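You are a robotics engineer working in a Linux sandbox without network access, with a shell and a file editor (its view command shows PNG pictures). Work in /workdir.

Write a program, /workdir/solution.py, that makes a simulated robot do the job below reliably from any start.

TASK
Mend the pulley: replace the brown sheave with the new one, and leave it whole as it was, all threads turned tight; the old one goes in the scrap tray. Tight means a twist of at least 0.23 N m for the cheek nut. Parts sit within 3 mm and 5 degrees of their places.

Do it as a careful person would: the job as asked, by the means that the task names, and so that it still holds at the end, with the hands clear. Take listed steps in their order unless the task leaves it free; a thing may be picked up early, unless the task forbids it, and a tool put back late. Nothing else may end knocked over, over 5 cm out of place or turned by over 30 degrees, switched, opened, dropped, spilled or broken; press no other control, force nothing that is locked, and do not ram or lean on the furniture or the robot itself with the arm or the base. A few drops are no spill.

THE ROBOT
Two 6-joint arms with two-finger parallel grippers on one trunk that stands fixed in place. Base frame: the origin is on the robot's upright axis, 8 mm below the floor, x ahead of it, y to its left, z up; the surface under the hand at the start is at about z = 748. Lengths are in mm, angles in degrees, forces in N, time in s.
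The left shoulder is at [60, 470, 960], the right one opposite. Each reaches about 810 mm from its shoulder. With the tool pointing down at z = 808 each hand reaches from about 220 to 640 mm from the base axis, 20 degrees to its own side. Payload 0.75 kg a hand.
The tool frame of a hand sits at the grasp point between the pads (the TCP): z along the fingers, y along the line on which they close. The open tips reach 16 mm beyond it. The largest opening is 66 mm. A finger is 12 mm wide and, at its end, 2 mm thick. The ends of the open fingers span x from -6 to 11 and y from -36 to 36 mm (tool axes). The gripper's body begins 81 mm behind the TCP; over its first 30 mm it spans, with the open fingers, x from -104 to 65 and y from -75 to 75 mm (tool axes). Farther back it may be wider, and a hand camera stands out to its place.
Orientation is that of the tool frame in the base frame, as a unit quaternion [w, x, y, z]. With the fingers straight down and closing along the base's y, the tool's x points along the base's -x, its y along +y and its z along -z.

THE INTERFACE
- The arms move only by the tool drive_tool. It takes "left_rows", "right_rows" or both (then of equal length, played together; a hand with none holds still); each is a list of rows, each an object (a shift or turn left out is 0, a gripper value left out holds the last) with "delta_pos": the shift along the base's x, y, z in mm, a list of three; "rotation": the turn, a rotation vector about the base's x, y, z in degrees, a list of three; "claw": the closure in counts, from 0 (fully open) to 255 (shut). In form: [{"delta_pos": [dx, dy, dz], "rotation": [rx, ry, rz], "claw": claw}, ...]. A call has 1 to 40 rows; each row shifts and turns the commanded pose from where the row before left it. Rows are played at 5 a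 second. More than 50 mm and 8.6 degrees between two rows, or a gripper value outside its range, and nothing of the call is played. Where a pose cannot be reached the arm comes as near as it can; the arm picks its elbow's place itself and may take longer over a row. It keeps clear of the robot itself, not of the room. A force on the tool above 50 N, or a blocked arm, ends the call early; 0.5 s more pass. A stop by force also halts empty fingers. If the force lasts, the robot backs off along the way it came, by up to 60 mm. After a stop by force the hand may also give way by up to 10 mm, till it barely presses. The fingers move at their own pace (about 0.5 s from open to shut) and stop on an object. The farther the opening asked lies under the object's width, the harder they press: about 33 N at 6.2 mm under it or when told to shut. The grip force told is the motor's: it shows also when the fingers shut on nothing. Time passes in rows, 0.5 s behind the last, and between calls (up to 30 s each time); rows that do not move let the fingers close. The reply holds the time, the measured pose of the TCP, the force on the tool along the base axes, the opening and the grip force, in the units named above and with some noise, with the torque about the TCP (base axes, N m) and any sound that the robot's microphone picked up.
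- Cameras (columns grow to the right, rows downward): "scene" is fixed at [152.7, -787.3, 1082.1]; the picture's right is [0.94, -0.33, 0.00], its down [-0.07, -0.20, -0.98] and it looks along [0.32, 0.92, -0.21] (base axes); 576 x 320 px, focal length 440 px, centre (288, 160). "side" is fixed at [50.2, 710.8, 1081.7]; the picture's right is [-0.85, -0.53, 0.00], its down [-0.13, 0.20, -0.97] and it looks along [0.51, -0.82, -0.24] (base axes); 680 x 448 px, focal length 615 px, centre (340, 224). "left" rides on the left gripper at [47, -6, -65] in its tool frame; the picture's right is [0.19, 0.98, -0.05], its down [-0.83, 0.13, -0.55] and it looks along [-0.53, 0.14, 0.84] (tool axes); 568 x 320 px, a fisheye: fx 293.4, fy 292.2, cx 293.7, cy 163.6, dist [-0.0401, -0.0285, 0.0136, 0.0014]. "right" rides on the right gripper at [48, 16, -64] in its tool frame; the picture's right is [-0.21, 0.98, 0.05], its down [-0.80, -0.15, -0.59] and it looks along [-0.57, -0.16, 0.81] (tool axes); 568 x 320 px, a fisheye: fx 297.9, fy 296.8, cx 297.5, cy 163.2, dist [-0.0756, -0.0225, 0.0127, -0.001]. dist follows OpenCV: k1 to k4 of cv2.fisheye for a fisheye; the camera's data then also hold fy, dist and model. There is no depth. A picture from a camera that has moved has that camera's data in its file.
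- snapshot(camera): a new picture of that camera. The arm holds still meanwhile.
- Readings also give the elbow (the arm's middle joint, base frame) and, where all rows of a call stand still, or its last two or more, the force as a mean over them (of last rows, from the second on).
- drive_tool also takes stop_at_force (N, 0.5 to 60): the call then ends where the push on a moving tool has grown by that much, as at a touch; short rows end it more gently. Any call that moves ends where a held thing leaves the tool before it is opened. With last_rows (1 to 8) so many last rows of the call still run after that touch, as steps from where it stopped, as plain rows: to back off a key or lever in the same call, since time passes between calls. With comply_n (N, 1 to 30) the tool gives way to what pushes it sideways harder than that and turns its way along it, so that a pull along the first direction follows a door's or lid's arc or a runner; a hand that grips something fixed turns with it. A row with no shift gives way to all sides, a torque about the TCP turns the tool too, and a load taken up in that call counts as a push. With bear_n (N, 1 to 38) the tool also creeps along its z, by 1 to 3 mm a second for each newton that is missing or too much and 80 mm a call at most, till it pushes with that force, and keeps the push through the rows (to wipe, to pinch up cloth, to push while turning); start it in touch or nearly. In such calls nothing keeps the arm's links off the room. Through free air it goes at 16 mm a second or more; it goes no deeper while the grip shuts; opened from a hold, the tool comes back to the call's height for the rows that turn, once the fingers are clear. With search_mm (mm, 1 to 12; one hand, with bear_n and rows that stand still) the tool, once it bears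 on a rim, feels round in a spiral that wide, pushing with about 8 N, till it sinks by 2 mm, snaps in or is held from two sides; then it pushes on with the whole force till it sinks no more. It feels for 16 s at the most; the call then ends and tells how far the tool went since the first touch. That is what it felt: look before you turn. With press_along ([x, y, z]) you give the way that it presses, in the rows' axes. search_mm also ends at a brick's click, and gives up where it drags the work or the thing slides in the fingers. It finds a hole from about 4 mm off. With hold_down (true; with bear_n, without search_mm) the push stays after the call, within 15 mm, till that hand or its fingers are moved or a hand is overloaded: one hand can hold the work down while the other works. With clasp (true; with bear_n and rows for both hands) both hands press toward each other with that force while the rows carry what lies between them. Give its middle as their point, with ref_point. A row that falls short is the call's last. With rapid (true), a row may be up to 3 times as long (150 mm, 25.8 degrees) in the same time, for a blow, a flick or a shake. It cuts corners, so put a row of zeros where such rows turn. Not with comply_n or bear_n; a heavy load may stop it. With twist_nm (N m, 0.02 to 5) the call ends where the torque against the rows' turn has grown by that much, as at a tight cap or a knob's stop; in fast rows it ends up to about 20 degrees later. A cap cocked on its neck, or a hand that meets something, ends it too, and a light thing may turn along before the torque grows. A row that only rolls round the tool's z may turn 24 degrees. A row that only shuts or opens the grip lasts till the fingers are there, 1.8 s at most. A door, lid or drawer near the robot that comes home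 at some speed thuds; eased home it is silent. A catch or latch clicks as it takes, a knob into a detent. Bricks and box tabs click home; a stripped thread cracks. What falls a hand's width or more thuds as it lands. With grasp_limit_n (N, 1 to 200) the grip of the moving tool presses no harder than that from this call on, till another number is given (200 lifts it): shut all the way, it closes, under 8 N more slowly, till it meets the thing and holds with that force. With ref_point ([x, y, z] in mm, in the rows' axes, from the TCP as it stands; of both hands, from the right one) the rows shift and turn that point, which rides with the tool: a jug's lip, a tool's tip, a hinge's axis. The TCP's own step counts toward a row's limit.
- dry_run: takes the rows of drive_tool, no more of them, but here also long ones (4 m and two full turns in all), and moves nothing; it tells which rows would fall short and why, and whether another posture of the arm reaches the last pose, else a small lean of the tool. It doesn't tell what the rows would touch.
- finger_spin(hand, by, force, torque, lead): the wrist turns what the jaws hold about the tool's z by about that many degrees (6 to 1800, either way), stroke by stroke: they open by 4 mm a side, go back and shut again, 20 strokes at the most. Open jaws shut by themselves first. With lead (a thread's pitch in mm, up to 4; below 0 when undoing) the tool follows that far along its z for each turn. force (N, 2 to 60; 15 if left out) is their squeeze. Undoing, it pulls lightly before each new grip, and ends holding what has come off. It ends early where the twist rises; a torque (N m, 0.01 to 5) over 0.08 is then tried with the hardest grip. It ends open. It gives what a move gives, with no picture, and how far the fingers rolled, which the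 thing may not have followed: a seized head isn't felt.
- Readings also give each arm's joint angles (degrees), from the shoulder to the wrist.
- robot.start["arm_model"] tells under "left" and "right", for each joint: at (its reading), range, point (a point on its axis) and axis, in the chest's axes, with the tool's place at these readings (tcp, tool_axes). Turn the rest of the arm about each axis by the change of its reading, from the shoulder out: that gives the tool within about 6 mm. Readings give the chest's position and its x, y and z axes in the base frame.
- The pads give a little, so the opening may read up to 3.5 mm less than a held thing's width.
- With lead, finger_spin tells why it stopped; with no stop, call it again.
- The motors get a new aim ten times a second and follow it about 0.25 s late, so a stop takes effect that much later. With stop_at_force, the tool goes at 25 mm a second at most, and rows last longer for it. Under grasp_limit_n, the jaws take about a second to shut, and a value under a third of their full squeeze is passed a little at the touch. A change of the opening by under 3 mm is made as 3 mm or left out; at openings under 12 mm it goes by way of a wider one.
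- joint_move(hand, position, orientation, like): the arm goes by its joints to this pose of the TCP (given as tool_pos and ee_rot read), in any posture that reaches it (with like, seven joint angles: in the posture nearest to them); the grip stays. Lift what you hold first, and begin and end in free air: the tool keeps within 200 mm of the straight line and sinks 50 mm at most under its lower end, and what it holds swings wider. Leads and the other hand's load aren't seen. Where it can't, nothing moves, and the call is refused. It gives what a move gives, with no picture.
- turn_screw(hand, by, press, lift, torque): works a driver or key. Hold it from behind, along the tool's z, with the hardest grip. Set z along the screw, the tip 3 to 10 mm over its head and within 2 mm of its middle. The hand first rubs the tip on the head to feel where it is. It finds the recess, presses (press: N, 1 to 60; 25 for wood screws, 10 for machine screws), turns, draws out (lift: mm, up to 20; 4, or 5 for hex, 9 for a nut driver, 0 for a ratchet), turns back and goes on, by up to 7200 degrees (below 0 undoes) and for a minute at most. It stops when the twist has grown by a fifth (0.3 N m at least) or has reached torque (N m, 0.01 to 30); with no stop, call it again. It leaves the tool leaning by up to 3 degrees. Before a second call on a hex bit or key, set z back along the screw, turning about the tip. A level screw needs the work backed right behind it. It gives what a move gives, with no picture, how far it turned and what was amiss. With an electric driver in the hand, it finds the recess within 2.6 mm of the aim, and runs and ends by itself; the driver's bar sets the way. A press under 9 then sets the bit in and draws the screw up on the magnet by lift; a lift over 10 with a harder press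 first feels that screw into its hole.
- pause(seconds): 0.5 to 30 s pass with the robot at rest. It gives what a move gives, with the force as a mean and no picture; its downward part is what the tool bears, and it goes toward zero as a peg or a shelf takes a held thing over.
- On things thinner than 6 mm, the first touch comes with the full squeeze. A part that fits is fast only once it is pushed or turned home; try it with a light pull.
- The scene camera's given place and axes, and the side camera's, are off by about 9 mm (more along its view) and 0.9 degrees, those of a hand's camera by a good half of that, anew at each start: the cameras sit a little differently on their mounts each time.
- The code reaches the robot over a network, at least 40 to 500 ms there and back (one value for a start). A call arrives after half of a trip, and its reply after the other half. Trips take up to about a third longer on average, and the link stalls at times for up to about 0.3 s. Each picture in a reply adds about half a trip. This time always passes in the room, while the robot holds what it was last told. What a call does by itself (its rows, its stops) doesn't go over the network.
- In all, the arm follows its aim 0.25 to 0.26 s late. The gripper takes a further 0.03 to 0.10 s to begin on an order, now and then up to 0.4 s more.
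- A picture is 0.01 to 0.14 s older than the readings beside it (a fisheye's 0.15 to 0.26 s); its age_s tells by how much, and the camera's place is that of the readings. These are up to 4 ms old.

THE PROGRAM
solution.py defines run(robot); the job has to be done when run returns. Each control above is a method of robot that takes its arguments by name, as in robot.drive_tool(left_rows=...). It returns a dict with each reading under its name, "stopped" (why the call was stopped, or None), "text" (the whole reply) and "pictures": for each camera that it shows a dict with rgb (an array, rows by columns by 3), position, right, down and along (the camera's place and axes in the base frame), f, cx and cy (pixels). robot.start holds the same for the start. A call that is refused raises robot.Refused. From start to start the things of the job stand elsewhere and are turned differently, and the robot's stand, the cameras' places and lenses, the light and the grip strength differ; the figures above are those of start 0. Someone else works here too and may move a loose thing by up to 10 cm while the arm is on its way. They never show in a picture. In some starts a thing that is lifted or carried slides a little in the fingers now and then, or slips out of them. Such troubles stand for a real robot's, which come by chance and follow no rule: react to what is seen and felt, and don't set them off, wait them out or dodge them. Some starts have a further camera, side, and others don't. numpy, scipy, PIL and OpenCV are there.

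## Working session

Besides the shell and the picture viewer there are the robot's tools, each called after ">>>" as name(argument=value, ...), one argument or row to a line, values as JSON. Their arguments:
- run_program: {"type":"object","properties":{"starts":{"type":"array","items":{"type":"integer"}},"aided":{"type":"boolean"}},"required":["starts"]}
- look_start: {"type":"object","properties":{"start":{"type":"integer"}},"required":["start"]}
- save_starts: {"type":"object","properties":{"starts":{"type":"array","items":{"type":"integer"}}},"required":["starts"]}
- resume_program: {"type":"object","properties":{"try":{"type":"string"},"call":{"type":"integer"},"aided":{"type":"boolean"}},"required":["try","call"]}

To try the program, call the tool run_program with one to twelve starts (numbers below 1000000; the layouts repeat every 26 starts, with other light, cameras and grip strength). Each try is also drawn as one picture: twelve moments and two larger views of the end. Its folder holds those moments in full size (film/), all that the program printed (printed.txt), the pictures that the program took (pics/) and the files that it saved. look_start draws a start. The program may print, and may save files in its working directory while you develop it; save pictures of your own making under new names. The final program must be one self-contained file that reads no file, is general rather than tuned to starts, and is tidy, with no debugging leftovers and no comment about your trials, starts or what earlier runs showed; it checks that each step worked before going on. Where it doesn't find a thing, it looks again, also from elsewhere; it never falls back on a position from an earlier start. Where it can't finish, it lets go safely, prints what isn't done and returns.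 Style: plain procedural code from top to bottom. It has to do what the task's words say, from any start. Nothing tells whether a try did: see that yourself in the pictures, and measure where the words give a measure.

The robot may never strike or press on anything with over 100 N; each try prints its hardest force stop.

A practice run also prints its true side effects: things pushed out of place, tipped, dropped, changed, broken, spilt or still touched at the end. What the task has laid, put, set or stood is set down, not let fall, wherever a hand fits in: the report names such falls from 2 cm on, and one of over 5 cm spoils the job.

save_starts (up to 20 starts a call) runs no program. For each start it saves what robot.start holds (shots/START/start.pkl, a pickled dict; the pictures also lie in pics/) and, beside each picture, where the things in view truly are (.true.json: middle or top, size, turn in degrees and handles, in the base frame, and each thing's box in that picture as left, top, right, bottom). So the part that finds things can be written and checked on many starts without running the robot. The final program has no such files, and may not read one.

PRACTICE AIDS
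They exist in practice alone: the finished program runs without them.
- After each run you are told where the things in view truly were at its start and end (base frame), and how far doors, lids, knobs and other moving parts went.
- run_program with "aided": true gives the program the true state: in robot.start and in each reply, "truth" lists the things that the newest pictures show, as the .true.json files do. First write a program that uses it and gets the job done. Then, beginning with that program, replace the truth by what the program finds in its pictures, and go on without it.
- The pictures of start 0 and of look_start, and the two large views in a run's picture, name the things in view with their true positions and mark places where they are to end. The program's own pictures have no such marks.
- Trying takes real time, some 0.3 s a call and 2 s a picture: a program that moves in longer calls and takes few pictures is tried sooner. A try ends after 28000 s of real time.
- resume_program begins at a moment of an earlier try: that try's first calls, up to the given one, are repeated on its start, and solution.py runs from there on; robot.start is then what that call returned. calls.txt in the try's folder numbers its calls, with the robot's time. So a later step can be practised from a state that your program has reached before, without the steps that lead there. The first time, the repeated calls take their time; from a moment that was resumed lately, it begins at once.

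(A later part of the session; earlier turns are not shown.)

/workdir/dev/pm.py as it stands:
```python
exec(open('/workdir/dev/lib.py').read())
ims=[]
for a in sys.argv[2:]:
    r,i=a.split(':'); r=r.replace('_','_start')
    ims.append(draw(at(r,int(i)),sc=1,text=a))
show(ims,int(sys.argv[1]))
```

```bash
cd /workdir && cat src/c_cal.py src/d_parts.py
```

```text
# ---------------------------------------------------------------- calibration

def place_camera(views):
    """Find roughly where the camera sits on its bracket from the outline of the fingers."""
    hand = views[0]["hand"]
    steps = np.arange(-11, 11.1)
    place, axes = ARMS[hand]["bracket"]
    shifts = np.stack(np.meshgrid(steps, steps, 2 * steps), -1).reshape(-1, 1, 3) @ axes.T
    score = 0
    for view in views:
        outline = finger_outline(view["opening"])
        shade = np.log(cv2.GaussianBlur(view["image"], (0, 0), 1.0) + 16)
        across = 4 * edge_lines(view, (place, axes), outline, np.zeros(3), np.eye(3))[2]
        pixels = project(view, outline[:, :3], (place + shifts, axes))
        step = sample(shade, pixels + across) - sample(shade, pixels - across)
        score = score + (np.minimum(length(step), 0.4) + np.clip(step[..., 0] - step[..., 2], -0.2, 0.2)).sum(1)
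    ARMS[hand]["skew"] = np.r_[shifts[score.argmax(), 0], 0, 0, 0]


def adjust(views, guesses):
    """Fit the arms' zero errors, their cameras' seats and the pulley's pose to views of the whole pulley."""
    whole = [dict(view, open=np.ones_like(view["open"])) for view in views]
    origin = np.median([guess["pos"] for guess in guesses], 0)
    yaw = bearing(sum(guess["rot"][:, 0] for guess in guesses))
    cheeks = [find_edges(v, camera(v), CHEEK, g["pos"], g["rot"], 2, YELLOW) for v, g in zip(views, guesses)]
    x = np.concatenate([np.r_[arm["zero"], arm["skew"]] for arm in ARMS.values()] + [np.zeros(4)])
    slack = ([0.5, 0.3, 0.4] + [2] * 3 + [5] * 3 + [0.4] * 3) * 2 + [50] * 4

    def pose(x):
        for arm, own in zip(ARMS.values(), x[:24].reshape(2, 2, 6)):
            arm["zero"], arm["skew"] = own
        return origin + x[24:27], turn([0, 0, yaw + x[27]])

    def misses(x):
        pos, rot = pose(x)
        return np.concatenate(
            [edge_misses(v, camera(v), e, pos, rot) for v, e in zip(views + views, cheeks)]
            + [edge_misses(v, mount(v["hand"]), e, np.zeros(3), np.eye(3)) for v, e in zip(views, fingers)])

    for reach, widths in ((7, (150, 50, 20, 8)), (5, (8, 5)), (3, (4, 3)), (2, (2.5,))):
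        fingers = [find_edges(v, mount(v["hand"]), finger_outline(v["opening"]), np.zeros(3), np.eye(3), reach)
                   for v in whole]
        for width in widths:
            x = solve(misses, x, slack, width)
        pos, rot = pose(x)
        for view in views:
            mask_fingers(view)
        solids = pos + CHEEK[:, :3] @ rot.T, drum(pos, 28, 53), drum(pos + SPAN * rot[:, 0], 14, 53)
        cheeks = [find_edges(v, camera(v), CHEEK, pos, rot, reach // 2 + 1, BRIGHT) for v in views]
        cheeks += [find_edges(behind(v, *solids), camera(v), LOWER_CHEEK, pos, rot, reach // 2 + 1, YELLOW) for v in views]
    return pos, rot


def viewpoint(hand, target, distance, swing=0.0, tilt=(0.0, 0.0)):
    """A tool pose that shows the target above the fingers, leaning outward as far as the reach demands."""
    out = outward(hand, target)
    for lean in range(0, 50, 2):
        rot = turn(tilt[1] * heading(out) - (lean + tilt[0]) * heading(out + 90)) @ grip_axes(out + swing)
        pos, sight = target - 8 * rot[:, 0], rot @ [-0.36, 0, 1]
        pos = pos - sight * max(distance, (W["clear"] - pos[2]) / max(-sight[2], 0.4))
        if stretch(hand, pos, rot) < REACH:
            break
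    return pos, rot


def peer(hand, target, distance, swing=0.0, tilt=(0.0, 0.0), opening=66.0):
    """Take a picture of a place from about that distance."""
    travel(hand, *viewpoint(hand, target, distance, swing, tilt), W["clear"], opening)
    return look(hand)


def withdraw(hand):
    """Take a hand up and out to its own side."""
    pos = ARMS[hand]["point"][1] + [270, 0, 50]
    pos[1] = 0.7 * pos[1] + (W["pulley"][0][1] - 40 if "pulley" in W else 0)
    if length(tool(hand)[0] - pos) > 30:
        travel(hand, pos, grip_axes(outward(hand, pos)), W["clear"] + 20)


def take_turn(hand):
    withdraw(other_hand(hand))


def cheek_in(view, centre, radius, yaws, rises):
    """The pose of the upper cheek in one view, or None."""
    found = search(view, CHEEK, centre + np.outer(rises, UP), radius, yaws, [20, 20, 15, 3, 3, 10], BRIGHT)
    return next((guess for guess in found if guess["score"] > 0.6 and guess["rot"][2, 2] > np.cos(11 * RAD)), None)


def view_pulley(hand, guess, misses):
    """Look at the pulley from several sides; returns the views that show it, each with its pose, if not too many miss."""
    take_turn(hand)
    views, seen = [], []
    for k, (distance, swing, tilt, opening) in enumerate(CALIBRATION_VIEWS):
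        views.append(peer(hand, guess["pos"] + 32 * guess["rot"][:, 0], distance, swing, tilt, opening))
        found = cheek_in(views[-1], guess["pos"], 60, bearing(guess["rot"][:, 0]) + np.arange(-8, 9, 4), (-12, 0, 12))
        if found:
            seen.append((views[-1], found))
            guess = dict(found, pos=np.median([g["pos"] for _, g in seen], 0))
            W["clear"] = guess["pos"][2] + 70
        note('view', hand, k, found and (found["score"], found["pos"].round()))  #dev
        if k + 1 - len(seen) > misses:
            return []
    place_camera(views)
    shift = ARMS[hand]["skew"][:3]
    return [(view, fit([view], CHEEK, g["pos"] + tool_in(view)[1] @ shift, g["rot"], [9] * 3 + [2] * 3, BRIGHT, 4))
            for view, g in seen]


def calibrate():
    """Find the pulley, then calibrate both arms on it."""
    start = W["robot"].start
    views = [make_view(hand, start["pictures"][hand]) for hand in ARMS]
    middle = np.array([430, 0, BENCH + 82])
    for x, y in ((470, 70), (430, 170), (520, 110), (350, 60)):
        W["clear"] = middle[2] + 120
        for hand, side in (("left", 1), ("right", -1)):
            take_turn(hand)
            views.append(peer(hand, np.array([x, side * y, middle[2]]), 170, 25 * side))
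        found = [cheek_in(view, middle, 300, np.arange(0, 360, 6), (-36, -24, -12, 0, 12, 24)) for view in views]
        for guess in sorted(filter(None, found), key=lambda guess: -guess["score"])[:2]:
            note('guess', guess["score"], guess["pos"])  #dev
            W["clear"] = middle[2] + 120
            near = nearest_hand(guess["pos"] + SPAN / 2 * guess["rot"][:, 0])
            first = view_pulley(near, guess, 3)
            second = first and view_pulley(other_hand(near), max((g for _, g in first), key=lambda g: g["score"]), 7)
            if second:
                views, guesses = map(list, zip(*first, *second))
                pos, rot = adjust(views, guesses)
                check = fit(views, CHEEK, pos, rot, [0.01] * 6, BRIGHT, 2)
                note('calibrated', len(views), check["match"], pos, bearing(rot[:, 0]), *[np.r_[a["zero"], a["skew"]].round(1) for a in ARMS.values()])  #dev
                if check["match"] > 0.6:
                    W.update(pulley=(pos, rot), table=pos[2] - 82, clear=pos[2] + 55, views=views)
                    return True
            for arm in ARMS.values():
                arm.update(zero=np.zeros(6), skew=np.zeros(6))
        views = []
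    return False
# ---------------------------------------------------------------- finding the parts

def add_part(name, kind, x, z):
    """A part is on the "pulley", on the "bench", in the "tray", in the "hand", "astray" or "lost"."""
    W["parts"].append(dict(KINDS[kind], name=name, kind=kind, seat=np.array([x, 0.0, z]), where="pulley"))
    W["parts"][-1]["pose"] = seat_of(W["parts"][-1])
    return W["parts"][-1]


def seat_of(part):
    pos, rot = W["pulley"]
    return pos + rot @ part["seat"], rot


def pose_of(part):
    return seat_of(part) if part["where"] == "pulley" else part["pose"]


def placed(blocks, pos, rot):
    return [(pos + rot @ top, rot, *sizes) for top, *sizes in blocks]


def blocks_of(part, pose):
    return placed([((x, 0, 0), (0, 0), radius, part["height"]) for x, radius in part["feet"]], *pose)


def obstacles(skip=None):
    blocks = placed(FRAME, *W["pulley"]) + (placed(TRAY_BLOCKS, *W["tray"]) if "tray" in W else [])
    for part in W["parts"]:
        if part is not skip and part["where"] not in ("hand", "lost"):
            blocks += blocks_of(part, pose_of(part))
    return blocks


def gap(block, points):
    """How far points lie to the side of a block."""
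    top, rot, half, radius, _ = block
    return length(np.maximum(abs((points - top)[..., :2] @ rot[:2, :2]) - half, 0)) - radius


def unhidden(view, height, skip=None, least=1):
    """A view without the round things, from the radius least on, that stand above a height."""
    return behind(view, *[drum(top, radius, min(depth, top[2] - height)) for top, _, _, radius, depth in obstacles(skip)
                          if radius >= least and top[2] > height + 3])


def see_pulley(view, radius):
    """Bring the pulley's pose up to date from a view; tells whether it was seen."""
    pos, rot = W["pulley"]
    closed = W["cheek"]["where"] == "pulley"
    outline, depth, tint = (CHEEK, 0, BRIGHT) if closed else (np.vstack([LOWER_CHEEK, POSTS]), 53, None)
    view = unhidden(view, pos[2] - depth, least=14)
    starts = [(pos - depth * UP, rot)]
    starts += candidates([view], CHEEK, starts[0][0], radius, bearing(rot[:, 0]) + np.arange(-32, 33, 4), tint)
    best = max((fit([view], outline, p + depth * UP, r, [8, 8, 0.3, 0.01, 0.01, 4], tint, 6) for p, r in starts),
               key=lambda guess: guess["score"])
    note('pulley', view["hand"], best["match"], best["seen"], best["pos"] - pos, turn_of(best["rot"] @ rot.T)[2])  #dev
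    if best["match"] < 0.55 or best["seen"] < 0.25:
        return False
    W["pulley"] = np.r_[best["pos"][:2], pos[2]], turn([0, 0, bearing(best["rot"][:, 0])])
    return True


def check_pulley(hand):
    """Look where the pulley is now; returns the view that shows it."""
    take_turn(hand)
    for distance, swing, radius in ((100, 0, 30), (190, 0, 130), (190, 70, 130), (190, -70, 130)):
        pos, rot = W["pulley"]
        target = pos + rot @ [32, 0, 0 if W["cheek"]["where"] == "pulley" else -35]
        swing += wrap(bearing(rot[:, 1]) - outward(hand, target), 180)
        view = peer(hand, target, distance, swing)
        if see_pulley(view, radius):
            return view
    raise RuntimeError("the pulley is no longer to be seen in its jig")


def see_tray(view, centre, radius):
    """The fit of the scrap tray to the red patch that it makes in a view, or None."""
    red = cv2.morphologyEx(tint_of(view["image"], RED), cv2.MORPH_CLOSE, np.ones((11, 11)))
    patches = dict(view, image=np.dstack([np.clip(40 + 100 * red, 0, 200)] * 3))
    for level in (BOARD, 0):
        rim = np.r_[centre[:2], W["table"] + 29 + level]
        for guess in search(patches, TRAY, [rim], radius, range(0, 180, 6), [20, 20, 0.3, 0.01, 0.01, 10], BRIGHT, 4):
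            inside, outside = (mean_tint(view, guess["pos"] + TRAY[:, :3] @ guess["rot"].T * k, RED) for k in (0.7, 1.4))
            if guess["score"] > 0.52 and inside > outside + 0.2:
                return guess
    return None


def is_other(view, part, guess):
    """Whether a pose that fits a view lies in one line of sight with something else that looks like the part."""
    eye = camera(view)[0]
    tops = [pose_of(other)[0] for other in W["parts"]
            if other is not part and other["kind"] in part["like"] and other["where"] not in ("hand", "lost")]
    tops.append(W["pulley"][0] - 53 * UP)
    return length(np.cross(unit(guess["pos"] - eye), tops - eye)).min() < 7


def is_likely(view, part, guess):
    return guess["match"] > part["least"] and guess["seen"] > 0.4 and not is_other(view, part, guess)


def sightings(view, part, centre, radius, levels):
    """Likely poses of a loose part that lies about so high above the bench."""
    found = []
    for z in W["table"] + part["height"] + np.array(levels):
        found += search(unhidden(view, z, part), part["outline"], [np.r_[centre[:2], z]], radius, part["yaws"],
                        [10, 10, 4, 3, 3, 10])
    return [guess for guess in found if is_likely(view, part, guess)]


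def see_part(view, part, radius):
    """Bring a loose part's pose up to date from a view; tells whether it was seen.

    The part is taken to lie flat on a surface near it unless a free pose fits clearly better.
    """
    pos, rot = part["pose"]
    view, outline = unhidden(view, pos[2], part), part["outline"]
    starts = [(pos, rot)] + [(pos, turn(tilt) @ rot) for tilt in ring(12, 4)]
    starts += candidates([view], outline, pos, radius, part["yaws"], count=3)
    best = max((fit([view], outline, *start, [10, 10, 4, 3, 3, 10]) for start in starts), key=lambda guess: guess["score"])
    floors = {W["table"], W["table"] + BOARD} | {block[0][2] for block in obstacles(part) if gap(block, best["pos"]) < 0}
    sight, flats = best["pos"] - camera(view)[0], []
    for drop in np.array(list(floors)) + part["height"] - best["pos"][2]:
        if abs(drop) < part["height"] + 1:
            top, yaw = best["pos"] + drop * sight / sight[2], bearing(best["rot"][:, 0])
            flats += [fit([view], outline, *start, [5, 5, 0.7, 0.01, 0.01, 5], reach=5)
                      for start in [(top, turn([0, 0, yaw]))] + candidates([view], outline, top, 6, [yaw], count=1)]
    _free = best  #dev
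    flats = [flat for flat in flats if flat["match"] > max(best["match"] - 0.15, part["least"])]
    best = max(flats, key=lambda flat: flat["match"], default=best)
    note('part', part["name"], view["hand"], radius, best["match"], best["seen"], (best["pos"] - pos).round(1), best["rot"][:2, 2].round(2), _free["match"], best["pos"][2] - _free["pos"][2], best["pos"][2] - part["height"] - W["table"])  #dev
    if not is_likely(view, part, best):
        return False
    part["pose"] = best["pos"], best["rot"]
    return True


def check_part(hand, part, radius, swings=(-40, 40, 0)):
    """Look for a loose part near its last pose, from several sides if need be."""
    pos, rot = part["pose"]
    return any(see_part(peer(hand, pos + rot @ part["grip"], 90, swing), part, radius) for swing in swings)


def lookouts(near):
    """Places on the bench to look at, with the hand to do it, the nearest first."""
    grid = [np.array([x, y, W["table"]]) for x in (320, 440, 560) for y in range(-450, 451, 150)]
    places = [np.r_[near[:2], W["table"]]] * 2 + sorted(grid, key=lambda place: length(place - near))
    return [(nearest_hand(place), place, (-50, 50)[k % 2]) for k, place in enumerate(places)]


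def on_post(part):
    """Look whether a sheave, the divider or the cheek is at its seat."""
    hand = nearest_hand(seat_of(part)[0])
    take_turn(hand)
    slack = [3, 3, 3, 0.3, 0.3, 2] if part["kind"] == "cheek" else [0.7, 0.7, 3, 0.3, 0.3, 0.01]
    for swing in (0, 70, -70):
        pos, rot = seat_of(part)
        view = peer(hand, pos + 25 * rot[:, 0], 100, swing + wrap(bearing(rot[:, 1]) - outward(hand, pos), 180))
        see_pulley(view, 10)
        pos, rot = seat_of(part)
        view = unhidden(view, pos[2], part)
        guess = max((fit([view], part["outline"], pos + z * UP, rot, slack, reach=5) for z in (0, -8, 8)),
                    key=lambda guess: guess["score"])
        note('seated', part["name"], guess["match"], guess["seen"], (guess["pos"] - pos).round(1))  #dev
        if guess["match"] > 0.5 and abs(guess["pos"][2] - pos[2]) < 3:
            return True
    return False


def brownness(sheave):
    """How brown the topmost sheave on the post is."""
    view = check_pulley(nearest_hand(seat_of(sheave)[0]))
    note('brown', mean_tint(view, seat_of(sheave)[0] + ring(20, 24), BROWN))  #dev
    return mean_tint(view, seat_of(sheave)[0] + ring(20, 24), BROWN)


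def lies_in(part):
    """Whether a loose part lies in the tray, clear on the bench, or astray on the jig."""
    top = part["pose"][0]
    pos, rot = W["tray"]
    if all(abs((top - pos) @ rot)[:2] < (38, 28)) and top[2] < pos[2] + 5:
        return "tray"
    jig = placed(FRAME, *W["pulley"])[0]
    return "bench" if all(gap(jig, top) > radius for top, _, _, radius, _ in blocks_of(part, part["pose"])) else "astray"


def pick_out(part, found):
    """Look closely, from two sides, at the likeliest of these poses; tells whether the part is at one of them."""
    tried = []
    for guess in sorted(found, key=lambda guess: -guess["score"]):
        hand = nearest_hand(guess["pos"])
        if len(tried) > 1 or range_of(hand, guess["pos"]) > RANGE + 60 or any(length(guess["pos"] - t) < 25 for t in tried):
            continue
        note('hunt', part["name"], guess["score"], guess["pos"])  #dev
        tried.append(guess["pos"])
        part["pose"] = guess["pos"], guess["rot"]
        take_turn(hand)
        if check_part(hand, part, 12, (-70, -120)):
            first = part["pose"][0]
            if check_part(hand, part, 6, (70, 20)) and length((part["pose"][0] - first)[:2]) < 4.5:
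                part["where"] = lies_in(part)
                return True
    return False


def hunt(part):
    """Look all over the bench for a part, beginning where it was last."""
    for hand, place, swing in lookouts(part["pose"][0]):
        take_turn(hand)
        view = peer(hand, place, 190, swing)
        if pick_out(part, sightings(view, part, place, 170, (0, BOARD, 24))
                    + sightings(view, part, W["pulley"][0], 130, (40, 55, 70, 82))):
            return
    raise RuntimeError(f"the {part['name']} was not found")


def find_tray():
    """Look where the scrap tray is now, beginning where it was last; returns the view that shows it."""
    for hand, place, swing in lookouts(W.get("tray", W["pulley"])[0]):
        take_turn(hand)
        view = peer(hand, place, 200, swing)
        guess = see_tray(view, place, 200)
        note('tray', guess and (guess["score"], guess["pos"].round(), bearing(guess["rot"][:, 0])))  #dev
        if guess:
            W["tray"] = guess["pos"], guess["rot"]
            return view
    raise RuntimeError("the scrap tray was not found")


def map_bench(views):
    """A map of how much clutter the views show at each place of the bench."""
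    pos, rot = W["pulley"]
    pulley = np.vstack([drum(pos + 12 * UP, 33, 69), drum(pos + rot @ [SPAN, 0, 12], 18, 69)])
    edges, wood, weights = 0.003, 0, 0.01
    for view in views:
        view = behind(view, pulley, drum(pos + rot @ [SPAN + 44, 0, -22], 26, 14))
        places, colours, visible = plan_view(view, np.r_[pos[:2], W["table"] + 5], 400, 2)
        weight = cv2.erode(np.float32(visible), np.ones((5, 5))) * (300 / length(camera(view)[0] - places)) ** 4
        shade = cv2.GaussianBlur(np.log(colours + 16), (0, 0), 1.0)
        edges = edges + weight * np.minimum(length(np.concatenate(np.gradient(shade, axis=(0, 1)), -1)), 0.3)
        wood = wood + weight * tint_of(colours, BROWN)
        weights = weights + weight
    wood = wood / weights
    W["places"] = places
    bare = wood > 0.45 * np.median(wood[weights > 0.1])
    W["clutter"] = np.float32(np.where(bare, np.maximum(edges / weights - 0.03, 0), 0.3))


def free_spot(part, hands):
    """A clear pose on the bench for a part, within reach of these hands and away from the spots that are kept free."""
    pos, seated = seat_of(part)
    places = W["places"]
    blocks = obstacles(part)
    blocks += [block for p in W["parts"] if p is not part and "spot" in p for block in blocks_of(p, p["spot"])]
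    blocks += W["handover"] if len(hands) == 1 else []
    room = np.min([gap(block, places) for block in blocks], 0)
    crowding = []
    for _, radius in part["feet"]:
        crowding.append(np.maximum(22 + radius - room, 0) ** 2 / 5)
        for margin, weight in ((0, 300), (8, 100), (24, 20)):
            disc = cv2.getStructuringElement(cv2.MORPH_ELLIPSE, (radius + margin + 1,) * 2)
            crowding[-1] += weight * cv2.dilate(W["clutter"], disc)
    options = []
    for yaw in range(-45, 46, 15) if part["kind"] == "cheek" else [0]:
        rot = turn([0, 0, yaw]) @ seated
        cost = length(places - pos) / 40 + np.maximum(places[..., 0] - pos[0] - 20, 0) / 8 + abs(yaw) / 15
        cost += np.max([sample(np.float32(each), (places + x * rot[:, 0] - places[0, 0])[..., :2] / 2)
                        for each, (x, _) in zip(crowding, part["feet"])], 0)
        for hand in hands:
            far = range_of(hand, places + rot @ part["grip"])
            cost += np.maximum(far - 500, 0) / 15 + np.maximum(far - RANGE + 25, 0) ** 2 + np.maximum(320 - far, 0) / 3
        options.append((cost.min(), places[np.unravel_index(cost.argmin(), cost.shape)], rot))
    _, spot, rot = min(options, key=lambda option: option[0])
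    note('spot', part["name"], spot, _, turn_of(rot @ seated.T)[2])  #dev
    return np.r_[spot[:2], W["table"] + part["height"]], rot


def survey(new):
    """Look over the bench for the new sheave, the scrap tray and free room."""
    pos, rot = W["pulley"]
    middle = np.r_[(pos + 32 * rot[:, 0])[:2], W["table"]]
    views = []
    for hand, side in (("left", 1), ("right", -1)):
        take_turn(hand)
        views += [peer(hand, middle + [x, side * y, 0], 220, side * swing)
                  for x, y, swing in ((-120, 50, -50), (-70, 240, 10), (60, 280, 10))]
    map_bench(W.pop("views") + views)
    trays = list(filter(None, (see_tray(view, middle, 400) for view in views)))
    if trays:
        best = max(trays, key=lambda guess: guess["score"])
        W["tray"] = best["pos"], best["rot"]
    else:
        find_tray()
    if not pick_out(new, [guess for view in views for guess in sightings(view, new, middle, 400, (0, BOARD))]):
        new["pose"] = middle, rot
        hunt(new)
```

```bash
cd /workdir && cat src/e_hands.py src/f_nuts.py src/g_main.py
```

```text
# ---------------------------------------------------------------- taking and putting

def hand_points(hand, opening):
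    """Points on the fingers, the gripper's body and the camera, in the tool frame."""
    slices = np.array([[[x, side * (opening / 2 + y), z] for side in (-1, 1) for x in np.linspace(*xs, 3)
                        for y in np.linspace(*ys, 3)] for z, xs, ys in FINGER])
    body = np.meshgrid(np.linspace(-104, 65, 12), np.linspace(-75, 75, 11), -81)
    housing = np.stack(np.meshgrid(*[(-20, 0, 20)] * 2, (-20, 8)), -1) + mount(hand)[0]
    return np.vstack([a.reshape(-1, 3) for a in (np.linspace(slices[:-1], slices[1:], 4), np.stack(body, -1), housing)])


def pose_cost(hand, pos, axes, points, blocks):
    """How awkward a tool pose is: by reach, by the wrist's roll, by uneven jaws and by what the hand comes near."""
    roll = abs(wrap(bearing(-axes[:, 0]) - outward(hand, pos)))
    cost = max(stretch(hand, pos, axes) - REACH, 0) + roll / 25 + max(roll - 150, 0) * 5 + 80 * abs(axes[2, 1])
    points = pos + points @ axes.T
    for block in blocks:
        cost += 3 * max(5 - np.maximum(gap(block, points), points[:, 2] - block[0][2]).min(), 0)
    return cost


def grip_place(part, pose, axes):
    """Where the TCP has to be to grip a part in this pose with these tool axes."""
    pos, rot = pose
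    lowest = (np.array([[-4.3, 0, 17], [5.5, 0, 17]]) @ axes.T @ rot[:, 2]).min()
    return pos + rot @ part["grip"] - axes @ [3, 0, (lowest + part["depth"]) / (axes[:, 2] @ rot[:, 2])]


def plan_grip(hand, part, source, goal):
    """Tool axes with which to grip a part so that both its present pose and its goal are handy."""
    points, blocks = hand_points(hand, part["open"]), obstacles(part)
    options = []
    for lean in range(0, 40, 3):
        grips = [grip_axes(yaw, lean) for yaw in range(0, 360, part["period"])]
        here, there = np.array([[pose_cost(hand, grip_place(part, pose, pose[1] @ grip), pose[1] @ grip, points, blocks)
                                 for grip in grips] for pose in (source, goal)])
        costs = here + (there if part["period"] == 180 else there.min()) + lean / 2
        options.append((costs.min(), source[1] @ grips[costs.argmin()]))
    return min(options, key=lambda option: option[0])[1]


def carry_pose(part, pos, rot):
    """The tool pose that gives the held part this pose."""
    axes = rot @ part["hold"][1].T
    return pos - axes @ part["hold"][0], axes


def held_pose(part, pos, axes):
    return pos + axes @ part["hold"][0], axes @ part["hold"][1]


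def holds(hand, part):
    return abs(ARMS[hand]["opening"] + 1 - part["width"]) < 3


def see_hold(hand, part):
    """Look how the part lies between the fingers; returns the view of what lies round it."""
    view = look(hand)
    place, axes = tool_in(view)
    pos, rot = held_pose(part, place, axes)
    pivot = pos + rot @ part["grip"]
    starts = [(pos + rot @ [x, 0, z], rot) for x in (0, -3, 3) for z in (0, -4, -8)]
    starts += [(pivot - tilted @ part["grip"] - z * UP, tilted)
               for tilted in (rot @ turn([0, tilt, 0]) for tilt in (-24, -12, 12, 24)) for z in (0, 6)]
    best = max((fit([view], part["outline"], *start, [4, 0.5, 2, 0.7, 3, 0.7]) for start in starts),
               key=lambda guess: guess["score"] - length(guess["pos"] - pos) / 60 - length(turn_of(guess["rot"] @ rot.T)) / 120)
    note('hold', part["name"], best["match"], best["seen"], (best["pos"] - pos) @ rot, turn_of(rot.T @ best["rot"]), ARMS[hand]["opening"])  #dev
    if best["match"] > 0.5:
        pos, rot = best["pos"], best["rot"]
        part["hold"] = (pos - place) @ axes, axes.T @ rot
    return behind(view, np.vstack([drum(top, radius, depth) for top, _, _, radius, depth in blocks_of(part, (pos, rot))]))


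def sink(hand, pos, axes, floor):
    """Go down toward pos in short steps until something bears the hand or it is floor above pos."""
    press = 0.0
    above = tool(hand)[0][2] - pos[2]
    while above > floor and press < 3:
        if play(hand, [posture(hand, pos + (above - 3) * UP, axes)], press=press):
            break
        gain, above = above - (tool(hand)[0][2] - pos[2]), tool(hand)[0][2] - pos[2]
        press = np.clip(press + (3 - gain) / 2.5, -1, 3 if gain < 0.7 else 2.5)
    note('  sink', (tool(hand)[0] - pos).round(1), press)  #dev
    return above


def thread_on(hand, part, pos, axes):
    """Lower a held part over its post, feeling round where it catches.

    A nut that rests on top of its stud is only a little too high, so it is felt round in any doubt.
    """
    above = sink(hand, pos, axes, -5)
    doubt = part["kind"] == "nut" and above > 0
    centre = pos
    for radius in (1.0, 1.8, 2.6, 3.5, 5.0, 2.0, 3.5):
        if above < 2.2 and (radius > 4 or not doubt) or not holds(hand, part):
            break
        play(hand, [posture(hand, centre + above * UP + radius * heading(a), axes) for a in range(0, 406, 45)], press=2)
        note('  wiggle', radius, (tool(hand)[0] - pos).round(1))  #dev
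        if tool(hand)[0][2] - pos[2] < above - 1.5:
            centre = np.r_[tool(hand)[0][:2], pos[2]]
            above, doubt = sink(hand, centre, axes, -5), False


def let_go(hand, part, where):
    pos, rot = held_pose(part, *tool(hand))
    part.update(pose=(pos, turn([0, 0, bearing(rot[:, 0])])), where=where)
    play(hand, [joints(hand), part["open"], None])


def take(hand, part, goal):
    """Pick a part up with a grip that also suits its goal; tells whether it is in the hand."""
    take_turn(hand)
    loose = part["where"] != "pulley"
    if loose and not check_part(hand, part, 25):
        part["where"] = "lost"
        return False
    source = part["pose"] if loose or part["kind"] == "nut" else seat_of(part)
    axes = plan_grip(hand, part, source, goal)
    hover = (part["depth"] - min(part["grip"][2], -6) + 12) * UP
    travel(hand, grip_place(part, source, axes) + hover + 12 * UP, axes, W["clear"], part["open"])
    if loose:
        move(hand, grip_place(part, source, axes) + hover, axes, 3.0, 12)
        if not see_part(look(hand), part, 10):
            return False
        source = part["pose"]
        if part["period"] > 15:
            axes = turn(-wrap(bearing(-axes[:, 0] @ source[1]), part["period"]) * source[1][:, 2]) @ axes
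    place = grip_place(part, source, axes)
    move(hand, place + hover, axes, 1.0, 12)
    move(hand, place + 4 * UP, axes, 2.0, 7)
    move(hand, place, axes, 0.7, 4)
    miss = tool(hand)[0] - place
    if length(miss[:2]) < 3 and -1.8 < miss[2] < min(part["depth"], 3.5):
        play(hand, [13.0 if part["kind"] == "nut" else SHUT, None])
    note('take', part["name"], hand, miss.round(1), ARMS[hand]["opening"], 'lean', np.arccos(-axes[2, 2]) / RAD, 'roll', ARMS[hand]["q"][5])  #dev
    if not holds(hand, part):
        play(hand, [part["open"]])
        return False
    place, axes = tool(hand)
    rot = source[1] @ turn([0, 0, wrap(bearing(-axes[:, 0] @ source[1]), 180)])
    offset = (source[0] + source[1] @ part["grip"] - place) @ axes * [1, 0, 1] - rot @ part["grip"] @ axes
    part.update(hold=(offset, axes.T @ rot), pose=source, where="hand", hand=hand)
    play(hand, line(hand, joints(hand), np.r_[place[:2], W["clear"]], axes, 15 if loose else 6))
    return True


def rests(hand, part, height, where):
    """Whether the held part has come down far enough to be let go."""
    lowest, highest = {"pulley": (-4, 2.4), "bench": (-6, 13), "tray": (-13, 13)}[where]
    felt = held_pose(part, *tool(hand))[0][2] - height
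    if where == "pulley" or not lowest < felt < highest:
        see_hold(hand, part)
    pos, rot = held_pose(part, *tool(hand))
    above = felt if abs(pos[2] - height - felt) < 2 else pos[2] - height
    note('put', part["name"], where, above, felt, np.arccos(rot[2, 2]) / RAD, W["reply"]["clock"])  #dev
    return lowest < above < highest and (where != "pulley" or rot[2, 2] > np.cos(9 * RAD))


def put(hand, part, goal, where):
    """Carry the held part to its goal and lower it; it is let go only if it rests at the right height."""
    pos, rot = goal
    points, blocks = hand_points(hand, part["open"]), obstacles()
    rot = min((turn([0, 0, yaw]) @ rot for yaw in range(0, 1 if part["kind"] == "cheek" else 360, 10)),
              key=lambda rot: pose_cost(hand, *carry_pose(part, pos, rot), points, blocks))
    entry = {"pulley": W["pulley"][0][2] + 12 + part["height"] - pos[2], "bench": 10, "tray": 26}[where]
    place, axes = carry_pose(part, pos, rot)
    if holds(hand, part):
        travel(hand, place + (entry + 16) * UP, axes, W["clear"])
    for _ in range(3 if where == "pulley" else 1):
        if not holds(hand, part):
            break
        view = see_hold(hand, part)
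        if where == "pulley" and part["kind"] == "nut" and see_pulley(view, 3):
            pos = goal_of(part, where, [hand])[0]
        place, axes = carry_pose(part, pos, rot)
        move(hand, place + (entry + 4) * UP, axes, 0.6 if where == "pulley" else 2.0, 6)
        if holds(hand, part) and where == "pulley":
            thread_on(hand, part, place, axes)
        elif holds(hand, part):
            sink(hand, place, axes, -14)
        if holds(hand, part) and rests(hand, part, pos[2], where):
            return let_go(hand, part, where)
        if holds(hand, part):
            move(hand, place + (entry + 16) * UP, axes, 4.0, 6)
    if not holds(hand, part):
        return let_go(hand, part, "lost")
    W["clutter"][length((W["places"] - pos)[..., :2]) < 25] = 0.3


def goal_of(part, where, hands):
    if where == "tray":
        return W["tray"][0] + (part["height"] - 26) * UP, W["tray"][1]
    if where == "pulley":
        pos, rot = seat_of(part)
        return pos + (THREAD * UP if part["kind"] == "nut" else 0), rot
    return part.pop("spot", None) or free_spot(part, hands)


def confirm(part):
    """Look whether a part is where it was let go, and search for it if it isn't."""
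    if part["where"] == "tray":
        see_part(find_tray(), part, 15)
        part["where"] = lies_in(part)
    elif part["where"] == "bench" and not check_part(part["hand"], part, 15):
        part["where"] = "lost"
    if part["where"] in ("pulley", "lost"):
        taken = any(p["where"] == "pulley" and all(p["seat"] == part["seat"]) for p in W["parts"] if p is not part)
        part["where"] = "pulley"
        if taken or not (see_nut if part["kind"] == "nut" else on_post)(part):
            part["where"] = "lost"
            hunt(part)


def lay_down(part):
    """Free the hand of a part that would not go to its place."""
    for _ in range(4):
        if part["where"] == "hand":
            put(part["hand"], part, free_spot(part, [part["hand"]]), "bench")
    if part["where"] == "hand":
        sink(part["hand"], *carry_pose(part, *free_spot(part, [part["hand"]])), -14)
        let_go(part["hand"], part, "lost")


def bring(part, aim):
    """Bring a part onto the pulley, onto the bench or into the tray, by way of the bench where one arm can't."""
    for _ in range(12):
        if part["where"] == "lost":
            confirm(part)
        if part["where"] == aim:
            return
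        here = pose_of(part)[0] + pose_of(part)[1] @ part["grip"]
        where, goal = aim, goal_of(part, aim, [nearest_hand(here)])
        there = goal[0] + goal[1] @ part["grip"]
        hand = nearest_hand(here, there)
        if range_of(hand, np.array([here, there])).max() > RANGE:
            hand, where, goal = nearest_hand(here), "bench", free_spot(part, list(ARMS))
        if "pulley" in (part["where"], where):
            check_pulley(hand)
        if where == "tray":
            find_tray()
        if where != "bench":
            goal = goal_of(part, where, [hand])
        if take(hand, part, goal):
            put(hand, part, goal, where)
            lay_down(part)
            confirm(part)
        elif part["where"] == "pulley":
            confirm(part)
    raise RuntimeError(f"the {part['name']} could not be brought to the {aim}")
# ---------------------------------------------------------------- the nuts

def stroke_plan(hand, nut):
    """The longest stroke that the reach allows, with the outward slant and the lean that it takes."""
    need = range_of(hand, seat_of(nut)[0]) - REACH + 5
    slant = np.clip(need / 3.5, 0, 4)
    need -= 3.5 * slant
    sweep = 240 if need <= 0.5 else 120 if need < 31 else 60
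    return sweep, slant, 0 if sweep > 180 else np.arcsin(min(need / 213 / np.cos(sweep / 2 * RAD), 0.45)) / RAD


def nut_grip(hand, nut, height, yaw):
    """The tool pose at this yaw round a nut that stands so high above its seat."""
    pos, rot = seat_of(nut)
    _, slant, lean = stroke_plan(hand, nut)
    axes = turn(-slant * heading(outward(hand, pos) + 90)) @ grip_axes(yaw, lean)
    return grip_place(nut, (pos + (np.clip(height, 0, THREAD) + 0.7) * UP, rot), axes), axes


def arc(hand, nut, heights, yaws, step=None):
    step = step or (24 if stroke_plan(hand, nut)[0] > 180 else 15)
    count = int(abs(yaws[1] - yaws[0]) / step - 0.01) + 2
    return [posture(hand, *nut_grip(hand, nut, *each))
            for each in zip(np.linspace(*heights, count), np.linspace(*yaws, count))][1:]


def see_nut(nut):
    """How high a nut stands above its seat and the yaw of its flats, or None if it isn't on its stud."""
    hand = nearest_hand(seat_of(nut)[0])
    check_pulley(hand)
    pos = seat_of(nut)[0]
    found = []
    for swing in (-50, 50, 0, 100, -100):
        view = peer(hand, pos, 50, swing)
        cheek = fit([view], CHEEK, *W["pulley"], [1, 1, 0.3, 0.01, 0.01, 0.3], BRIGHT, 4)
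        seat = cheek["pos"] + cheek["rot"] @ nut["seat"]
        found += [fit([view], HEXAGON, seat + height * UP, turn([0, 0, yaw]), [0.2, 0.2, 3, 0.01, 0.01, 15], reach=5)
                  for height in (0, 3, 6, 9, 12) for yaw in (0, 20, 40)]
        best = max(found, key=lambda guess: guess["score"])
        note('nut', nut["name"], swing, *[(g["score"], g["pos"][2] - pos[2], bearing(g["rot"][:, 0]) % 60) for g in [max(found[-15:], key=lambda guess: guess["score"])]])  #dev
        if best["score"] > (0.85 if swing == -50 else 0.65):
            tell('cheek nut')  #dev
            nut["pose"] = np.r_[pos[:2], best["pos"][2]], best["rot"]
            return best["pos"][2] - pos[2], bearing(best["rot"][:, 0])
    return None


def straddle(hand, nut, height, yaw):
    pos, axes = nut_grip(hand, nut, height, yaw)
    travel(hand, pos + 22 * UP, axes, W["clear"], AJAR)
    move(hand, pos + 12 * UP, axes, 1.0, 6)
    move(hand, pos, axes, 0.8, 5)


def undo(nut):
    """Turn a nut until it lies loose on the plain tip of its stud, where a light press keeps it."""
    hand = nearest_hand(seat_of(nut)[0])
    for attempt in range(6):
        seen = see_nut(nut)
        if not seen:
            nut["where"] = "lost"
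            return
        height, yaw = seen
        if attempt and height > THREAD - 0.7 * min(attempt, 3):
            return
        sweep = stroke_plan(hand, nut)[0]
        first, last = outward(hand, seat_of(nut)[0]) + np.array([-sweep, sweep]) / 2
        yaw = last - 48 + wrap(yaw - last + 48, 60)
        straddle(hand, nut, height, yaw)
        play(hand, [SHUT, None] + arc(hand, nut, (height, height), (yaw, last), 6) + [None])
        note('broke', joint_torques(hand)[5], ARMS[hand]["opening"], sweep)  #dev
        while height < THREAD + 1.5 * PITCH:
            higher = height + PITCH * sweep / 360
            press = 2.0 if higher > THREAD - PITCH else 0.0
            play(hand, [AJAR] + arc(hand, nut, (height, height), (last, first)) + [None], learn=0.4, rapid=True)
            _back = tool(hand)[0] - nut_grip(hand, nut, height, first)[0]  #dev
            play(hand, [LIGHT] + arc(hand, nut, (height, higher), (first, last)), press=press, rapid=True)
            note('  stroke', higher, ARMS[hand]["opening"], _back.round(1), (tool(hand)[0] - nut_grip(hand, nut, higher, last)[0]).round(1))  #dev
            height = higher
        play(hand, [AJAR])
    raise RuntimeError(f"the {nut['name']} did not come undone")


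def run_down(hand, nut, height, yaw):
    """Spin a nut down with a light grip until it is close to the cheek."""
    sweep = stroke_plan(hand, nut)[0]
    last, first = outward(hand, seat_of(nut)[0]) + np.array([-sweep, sweep]) / 2
    yaw = last + 40 + wrap(yaw - last - 40, 60)
    height = min(height, THREAD)
    straddle(hand, nut, height, yaw)
    while True:
        end = max(last, yaw - 360 * (height - 0.1) / PITCH)
        lower = height - PITCH * (yaw - end) / 360
        press = 2.0 if height > THREAD - PITCH else 0.0
        play(hand, [LIGHT] + arc(hand, nut, (height, lower), (yaw, end)), press=press, rapid=True)
        _fwd = ARMS[hand]["opening"], (tool(hand)[0] - nut_grip(hand, nut, lower, end)[0]).round(1)  #dev
        if end > last:
            break
        height, yaw = lower, first
        play(hand, [AJAR] + arc(hand, nut, (height, height), (last, first)) + [None], learn=0.4, rapid=True)
        note('  stroke', lower, *_fwd, (tool(hand)[0] - nut_grip(hand, nut, height, first)[0]).round(1))  #dev
    play(hand, [AJAR])


def twist_to(hand, nut, yaw):
    """Turn the hand round a nut to this yaw; returns the torque against a clockwise turn."""
    play(hand, [posture(hand, *nut_grip(hand, nut, 0, yaw)), None])
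    return -ARMS[hand]["torque"] @ tool(hand)[1][:, 2]


def nip_up(hand, nut, yaw):
    """Turn a nut in small steps with the hardest grip until it is tight or the fingers ride up its corners.

    Returns the greatest twist that it took, less the wrist's own friction.
    """
    last = outward(hand, seat_of(nut)[0]) - 35
    yaw = last + 40 + wrap(yaw - last - 40, 60)
    straddle(hand, nut, 0, last + 60)
    friction = np.mean([twist_to(hand, nut, last + more) for more in range(56, 35, -4)])
    flats, twists = nut["width"], [0.0]
    for _ in range(10):
        move(hand, *nut_grip(hand, nut, 0, yaw), 0.8, 5)
        play(hand, [SHUT, None])
        if not holds(hand, nut):
            break
        flats = min(flats, ARMS[hand]["opening"])
        for step in np.linspace(yaw, last, round((yaw - last) / 5) + 1)[1:]:
            twists.append(twist_to(hand, nut, step) - friction)
            if min(twists[-2:]) > 1.7 * TIGHT or ARMS[hand]["opening"] > flats + 1.2:
                note('  tight', yaw - step, friction, np.round(twists[-7:], 2), flats, ARMS[hand]["opening"])  #dev
                play(hand, [AJAR])
                return max(twists)
        note('  nip', yaw - last, friction, np.round(twists[-7:], 2), flats, ARMS[hand]["opening"])  #dev
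        yaw = last + 60
        play(hand, [AJAR] + arc(hand, nut, (0, 0), (last, yaw)), rapid=True)
    play(hand, [AJAR])
    return 0.0


def tighten(nut):
    """Put a nut on its stud, screw it down and turn it until the wrist feels well over the twist asked for."""
    for attempt in range(10):
        bring(nut, "pulley")
        hand = nearest_hand(seat_of(nut)[0])
        seen = see_nut(nut)
        if not seen:
            nut["where"] = "lost"
        elif seen[0] > min(1.2 + 0.5 * attempt, 3):
            run_down(hand, nut, *seen)
        elif nip_up(hand, nut, seen[1]) > 1.3 * TIGHT:
            return
    raise RuntimeError(f"the {nut['name']} is not tight")


# ---------------------------------------------------------------- the lifting eye

def eye_pose(angle):
    pos, rot = W["pulley"]
    return pos + SPAN * rot[:, 0], rot @ turn([0, 0, angle])


def eye_angle(hand):
    """How far the lifting eye is turned from the pulley's long axis, or None if it isn't seen."""
    check_pulley(hand)
    pivot, rot = eye_pose(0)
    target = pivot + rot @ [10, 0, -20]
    view = peer(hand, target, 110, wrap(bearing(-rot[:, 0]) - outward(hand, target)))
    see_pulley(view, 5)
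    pos, rot = W["pulley"]
    view = behind(view, pos + CHEEK[:, :3] @ rot.T, drum(pivot + 12 * UP, 14, 65))
    middle, found = EYE["outline"], []
    for pivot, axes in map(eye_pose, range(-90, 91, 5)):
        out = unit(np.cross(middle[:, 3:6], (camera(view)[0] - pivot) @ axes - middle[:, :3]))
        outline = np.vstack([np.c_[middle[:, :3] + side * EYE["bar"] * out, middle[:, 3:6], side * out, middle[:, 9]]
                             for side in (-1, 1)])
        found.append(fit([view], outline, pivot, axes, [0.5, 0.01, 0.5, 0.01, 0.01, 10], STEEL, 4))
    best = max(found, key=lambda guess: guess["score"])
    note('eye', best["match"], best["seen"], turn_of(best["rot"] @ rot.T)[2])  #dev
    tell('pulley frame', 'lifting eye')  #dev
    return turn_of(best["rot"] @ rot.T)[2] if best["score"] > 0.4 else None


def swing_eye(hand, start, end):
    """Lead the lifting eye round between loosely closed fingers."""
    poses = [eye_pose(angle) for angle in np.linspace(start, end, int(abs(end - start) / 4) + 2)]
    grip = poses[0][1].T @ plan_grip(hand, EYE, poses[0], poses[-1])
    way = [(grip_place(EYE, pose, pose[1] @ grip), pose[1] @ grip) for pose in poses]
    travel(hand, way[0][0] + 30 * UP, way[0][1], W["clear"], 66)
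    move(hand, *way[0], 3.0, 10)
    play(hand, [54.0] + [posture(hand, *pose) for pose in way])
    move(hand, *way[-1], 0.6, 4)
    play(hand, [45.5, None])
    note('  pinch', ARMS[hand]["opening"], tool(hand)[0] - way[-1][0])  #dev
    play(hand, [66.0])


def straighten_eye():
    """Bring the lifting eye back in line with the pulley if the work has swung it aside."""
    hand = nearest_hand(eye_pose(0)[0] + eye_pose(0)[1] @ EYE["grip"])
    for _ in range(6):
        angle = eye_angle(hand)
        if angle is not None and abs(angle) < 2:
            return
        if angle is not None:
            swing_eye(hand, angle, 0)
    raise RuntimeError("the lifting eye is not in line with the pulley")
# ---------------------------------------------------------------- the job

def mend():
    if not calibrate():
        raise RuntimeError("the pulley was not found")
    W["parts"] = []
    nuts = [add_part("nut by the eye", "nut", SPAN, 8), add_part("nut over the sheaves", "nut", 0, 8)]
    cheek = W["cheek"] = add_part("upper cheek", "cheek", 0, 0)
    upper = add_part("upper sheave", "sheave", 0, -5)
    divider = add_part("divider", "divider", 0, -25)
    lower = add_part("lower sheave", "sheave", 0, -33)
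    new = add_part("new sheave", "sheave", 0, -33)
    new["where"] = "lost"
    survey(new)
    W["handover"] = blocks_of(lower, free_spot(lower, list(ARMS)))
    for part in (cheek, upper, divider, *nuts):
        part["spot"] = free_spot(part, [nearest_hand(seat_of(part)[0] + W["pulley"][1] @ part["grip"])])
    for nut in nuts:
        mark('undo')  #dev
        undo(nut)
        bring(nut, "bench")
    mark('off cheek')  #dev
    bring(cheek, "bench")
    upper_tint = brownness(upper)
    mark('off upper')  #dev
    bring(upper, "bench")
    mark('off divider')  #dev
    bring(divider, "bench")
    worn = lower if brownness(lower) > upper_tint else upper
    new["seat"] = worn["seat"]
    mark('scrap')  #dev
    bring(worn, "tray")
    for part in (lower, divider, upper, cheek):
        mark('on ' + part["name"])  #dev
        bring(new if part is worn else part, "pulley")
    for nut in nuts[::-1]:
        mark('on nut')  #dev
        tighten(nut)
    mark('eye')  #dev
    straighten_eye()
    mark('end')  #dev
    for nut in nuts: see_nut(nut)  #dev


def run(robot):
    set_up(robot)
    try:
        mend()
        print("The pulley is mended.")
    except (RuntimeError, robot.Refused) as trouble:
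        print(f"Not finished: {trouble}.")
        for part in W.get("parts", []):
            lay_down(part)
    for hand in ARMS:
        withdraw(hand)
```

```bash
cd /workdir && cat runs/027_start222/out.txt | cut -c1-200 | tail -n +151 | head -60
```

```text
[335] part lower sheave right 25 0.56 0.55 [ 3.2 -0.2 -8.9] [-0. -0.] 0.52 -7.33 0.06
[338] part lower sheave right 10 0.5 0.59 [ 6.9 0.2 -1.8] [-0.03 -0.05] 0.5 0.0 -1.69
[340] tray (0.62 [ 523. -185. 766.] 145.13)
[342] part lower sheave right 25 0.49 0.63 [ 0.7 -1.9 -1.1] [-0.05 -0.02] 0.49 0.0 -1.02
[344] part lower sheave right 25 0.56 0.88 [ 8.6 -4.7 -0.1] [ 0. -0.] 0.65 0.97 -0.03
[347] part lower sheave right 10 0.53 0.61 [-1.1 0.1 0.3] [-0.1 0.06] 0.53 0.0 0.28
[354] !! drive_tool {'stopped': 'stopped in row 3 (right hand): the force on the tool passed its limit at 50 N (the readings are from after the stop); the commanded pose
[355] take lower sheave right [-0.8 -0.6 6.6] 65.9 lean 6.0 roll -2.3
[358] tray (0.61 [ 523. -185. 766.] 145.07)
[360] part lower sheave right 25 0.57 0.67 [-0.9 1.9 -1.2] [-0.04 -0.11] 0.57 0.0 -0.91
[363] part lower sheave right 10 0.58 0.62 [ 9. 4. -3.9] [-0.08 0.02] 0.58 0.0 -4.82
[369] !! drive_tool {'stopped': 'stopped in row 2 (right hand): the force on the tool passed its limit at 50 N (the readings are from after the stop); the commanded pose
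[374] !! drive_tool {'stopped': 'stopped in row 4 (right hand): the force on the tool passed its limit at 50 N (the readings are from after the stop); the commanded pose
[375] take lower sheave right [-0.6 -0.3 11.9] 65.9 lean 7.02 roll 1.3
[378] tray (0.64 [ 522. -185. 766.] 145.14)
[380] part lower sheave right 25 0.52 0.62 [-10.2 -2.9 -3. ] [-0.02 -0.05] 0.52 0.0 -7.83
[382] part lower sheave right 25 0.69 0.89 [-6.8 -1.9 -1.7] [0. 0.] 0.69 0.0 -6.54
[385] part lower sheave right 10 0.76 0.83 [ 6.7 3.6 -2. ] [0.02 0.03] 0.76 0.0 -8.59
[399] !! drive_tool {'stopped': 'stopped in row 2 (right hand): the force on the tool passed its limit at 50 N (the readings are from after the stop); the commanded pose
[400] take lower sheave right [ 0.5 2.1 16.1] 65.9 lean 8.78 roll -6.6
[403] tray (0.61 [ 523. -185. 766.] 145.11)
[405] part lower sheave right 25 0.66 0.62 [-6.7 -4.9 -2.6] [0.17 0.06] 0.66 0.0 -11.14
[408] part lower sheave right 10 0.64 0.7 [ 9.3 -1.2 0.1] [0.12 0.07] 0.64 0.0 -11.01
[421] take lower sheave right [ 1.7 7.3 17.6] 65.9 lean 7.9 roll 45.9
[424] tray (0.66 [ 523. -185. 766.] 145.21)
[426] part lower sheave right 25 0.62 0.62 [-7.8 1.5 -2.4] [0.17 0.06] 0.62 0.0 -13.42
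[430] part lower sheave right 10 0.68 0.7 [ 8.9 -3. 1. ] [0.12 0.04] 0.68 0.0 -12.46
[435] !! drive_tool {'stopped': 'stopped in row 4 (right hand): the force on the tool passed its limit at 50 N (the readings are from after the stop); the commanded pose
[442] take lower sheave right [ 1.1 6.3 18.7] 61.6 lean 7.86 roll 47.3
[444] real time 1171.33
```

```bash
cd /workdir && for f in runs/02[2-7]_start*/out.txt; do echo $(basename $(dirname $f)) $(grep -E '^\[[0-9]+\] brown' $f | awk '{print $3}'); done | head -60
```

```text
022_start101 0.03 0.5
022_start104 0.04 0.55
022_start107 0.02 0.58
022_start111 0.0 0.48
022_start120 0.22 0.74
022_start125 0.11 0.61
022_start127 -0.16 0.36
022_start129 0.15 0.6
022_start130 0.08 0.56
022_start146 0.04 0.5
022_start153 0.0 0.0
022_start5 0.15 0.58
023_start111 -0.0 0.48
023_start130 0.08 0.56
023_start153 0.11 0.51
023_start210 0.05 0.68
023_start214 0.05 0.63
023_start216 0.08 0.64
023_start217 0.14 0.55
023_start219 -0.1 0.33
023_start221 0.05 0.51
023_start222
023_start225 0.0 0.47
023_start228 0.15 0.62
027_start222 -0.01 0.35
027_start302 -0.02 0.45
027_start304 0.04 0.49
027_start305 0.02 0.21
027_start306 -0.02 0.5
027_start331 -0.01 0.45
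027_start336 -0.13 0.32
027_start337 0.09 0.47
027_start343 -0.03 0.4
027_start344 -0.05 0.48
027_start350 -0.07 0.53
027_start359 0.07 0.59
```

```bash
cd /workdir && python3 dev/pm.py 3 027_222:28 027_222:32 027_222:38 027_222:300 027_222:303 027_222:344 2>&1 | head; cat dev/build.py
```

```text
import sys,glob,re
src='\n\n'.join(open(f).read() for f in sorted(glob.glob('/workdir/src/*.py')))
mode=sys.argv[1]
if mode=='final':
    src=''.join(l for l in src.splitlines(True) if not l.rstrip().endswith('#dev'))
elif mode=='dev':
    src+=open('/workdir/dev/devlog.py').read()+'\n_run=run\ndef run(robot): _main(robot,_run)\n'
else:
    src+=open('/workdir/dev/devlog.py').read()+'\n'+open(mode).read()+'\ndef run(robot): _main(robot,body)\n'
open('/workdir/solution.py','w').write(src)
compile(src,'solution.py','exec')
```

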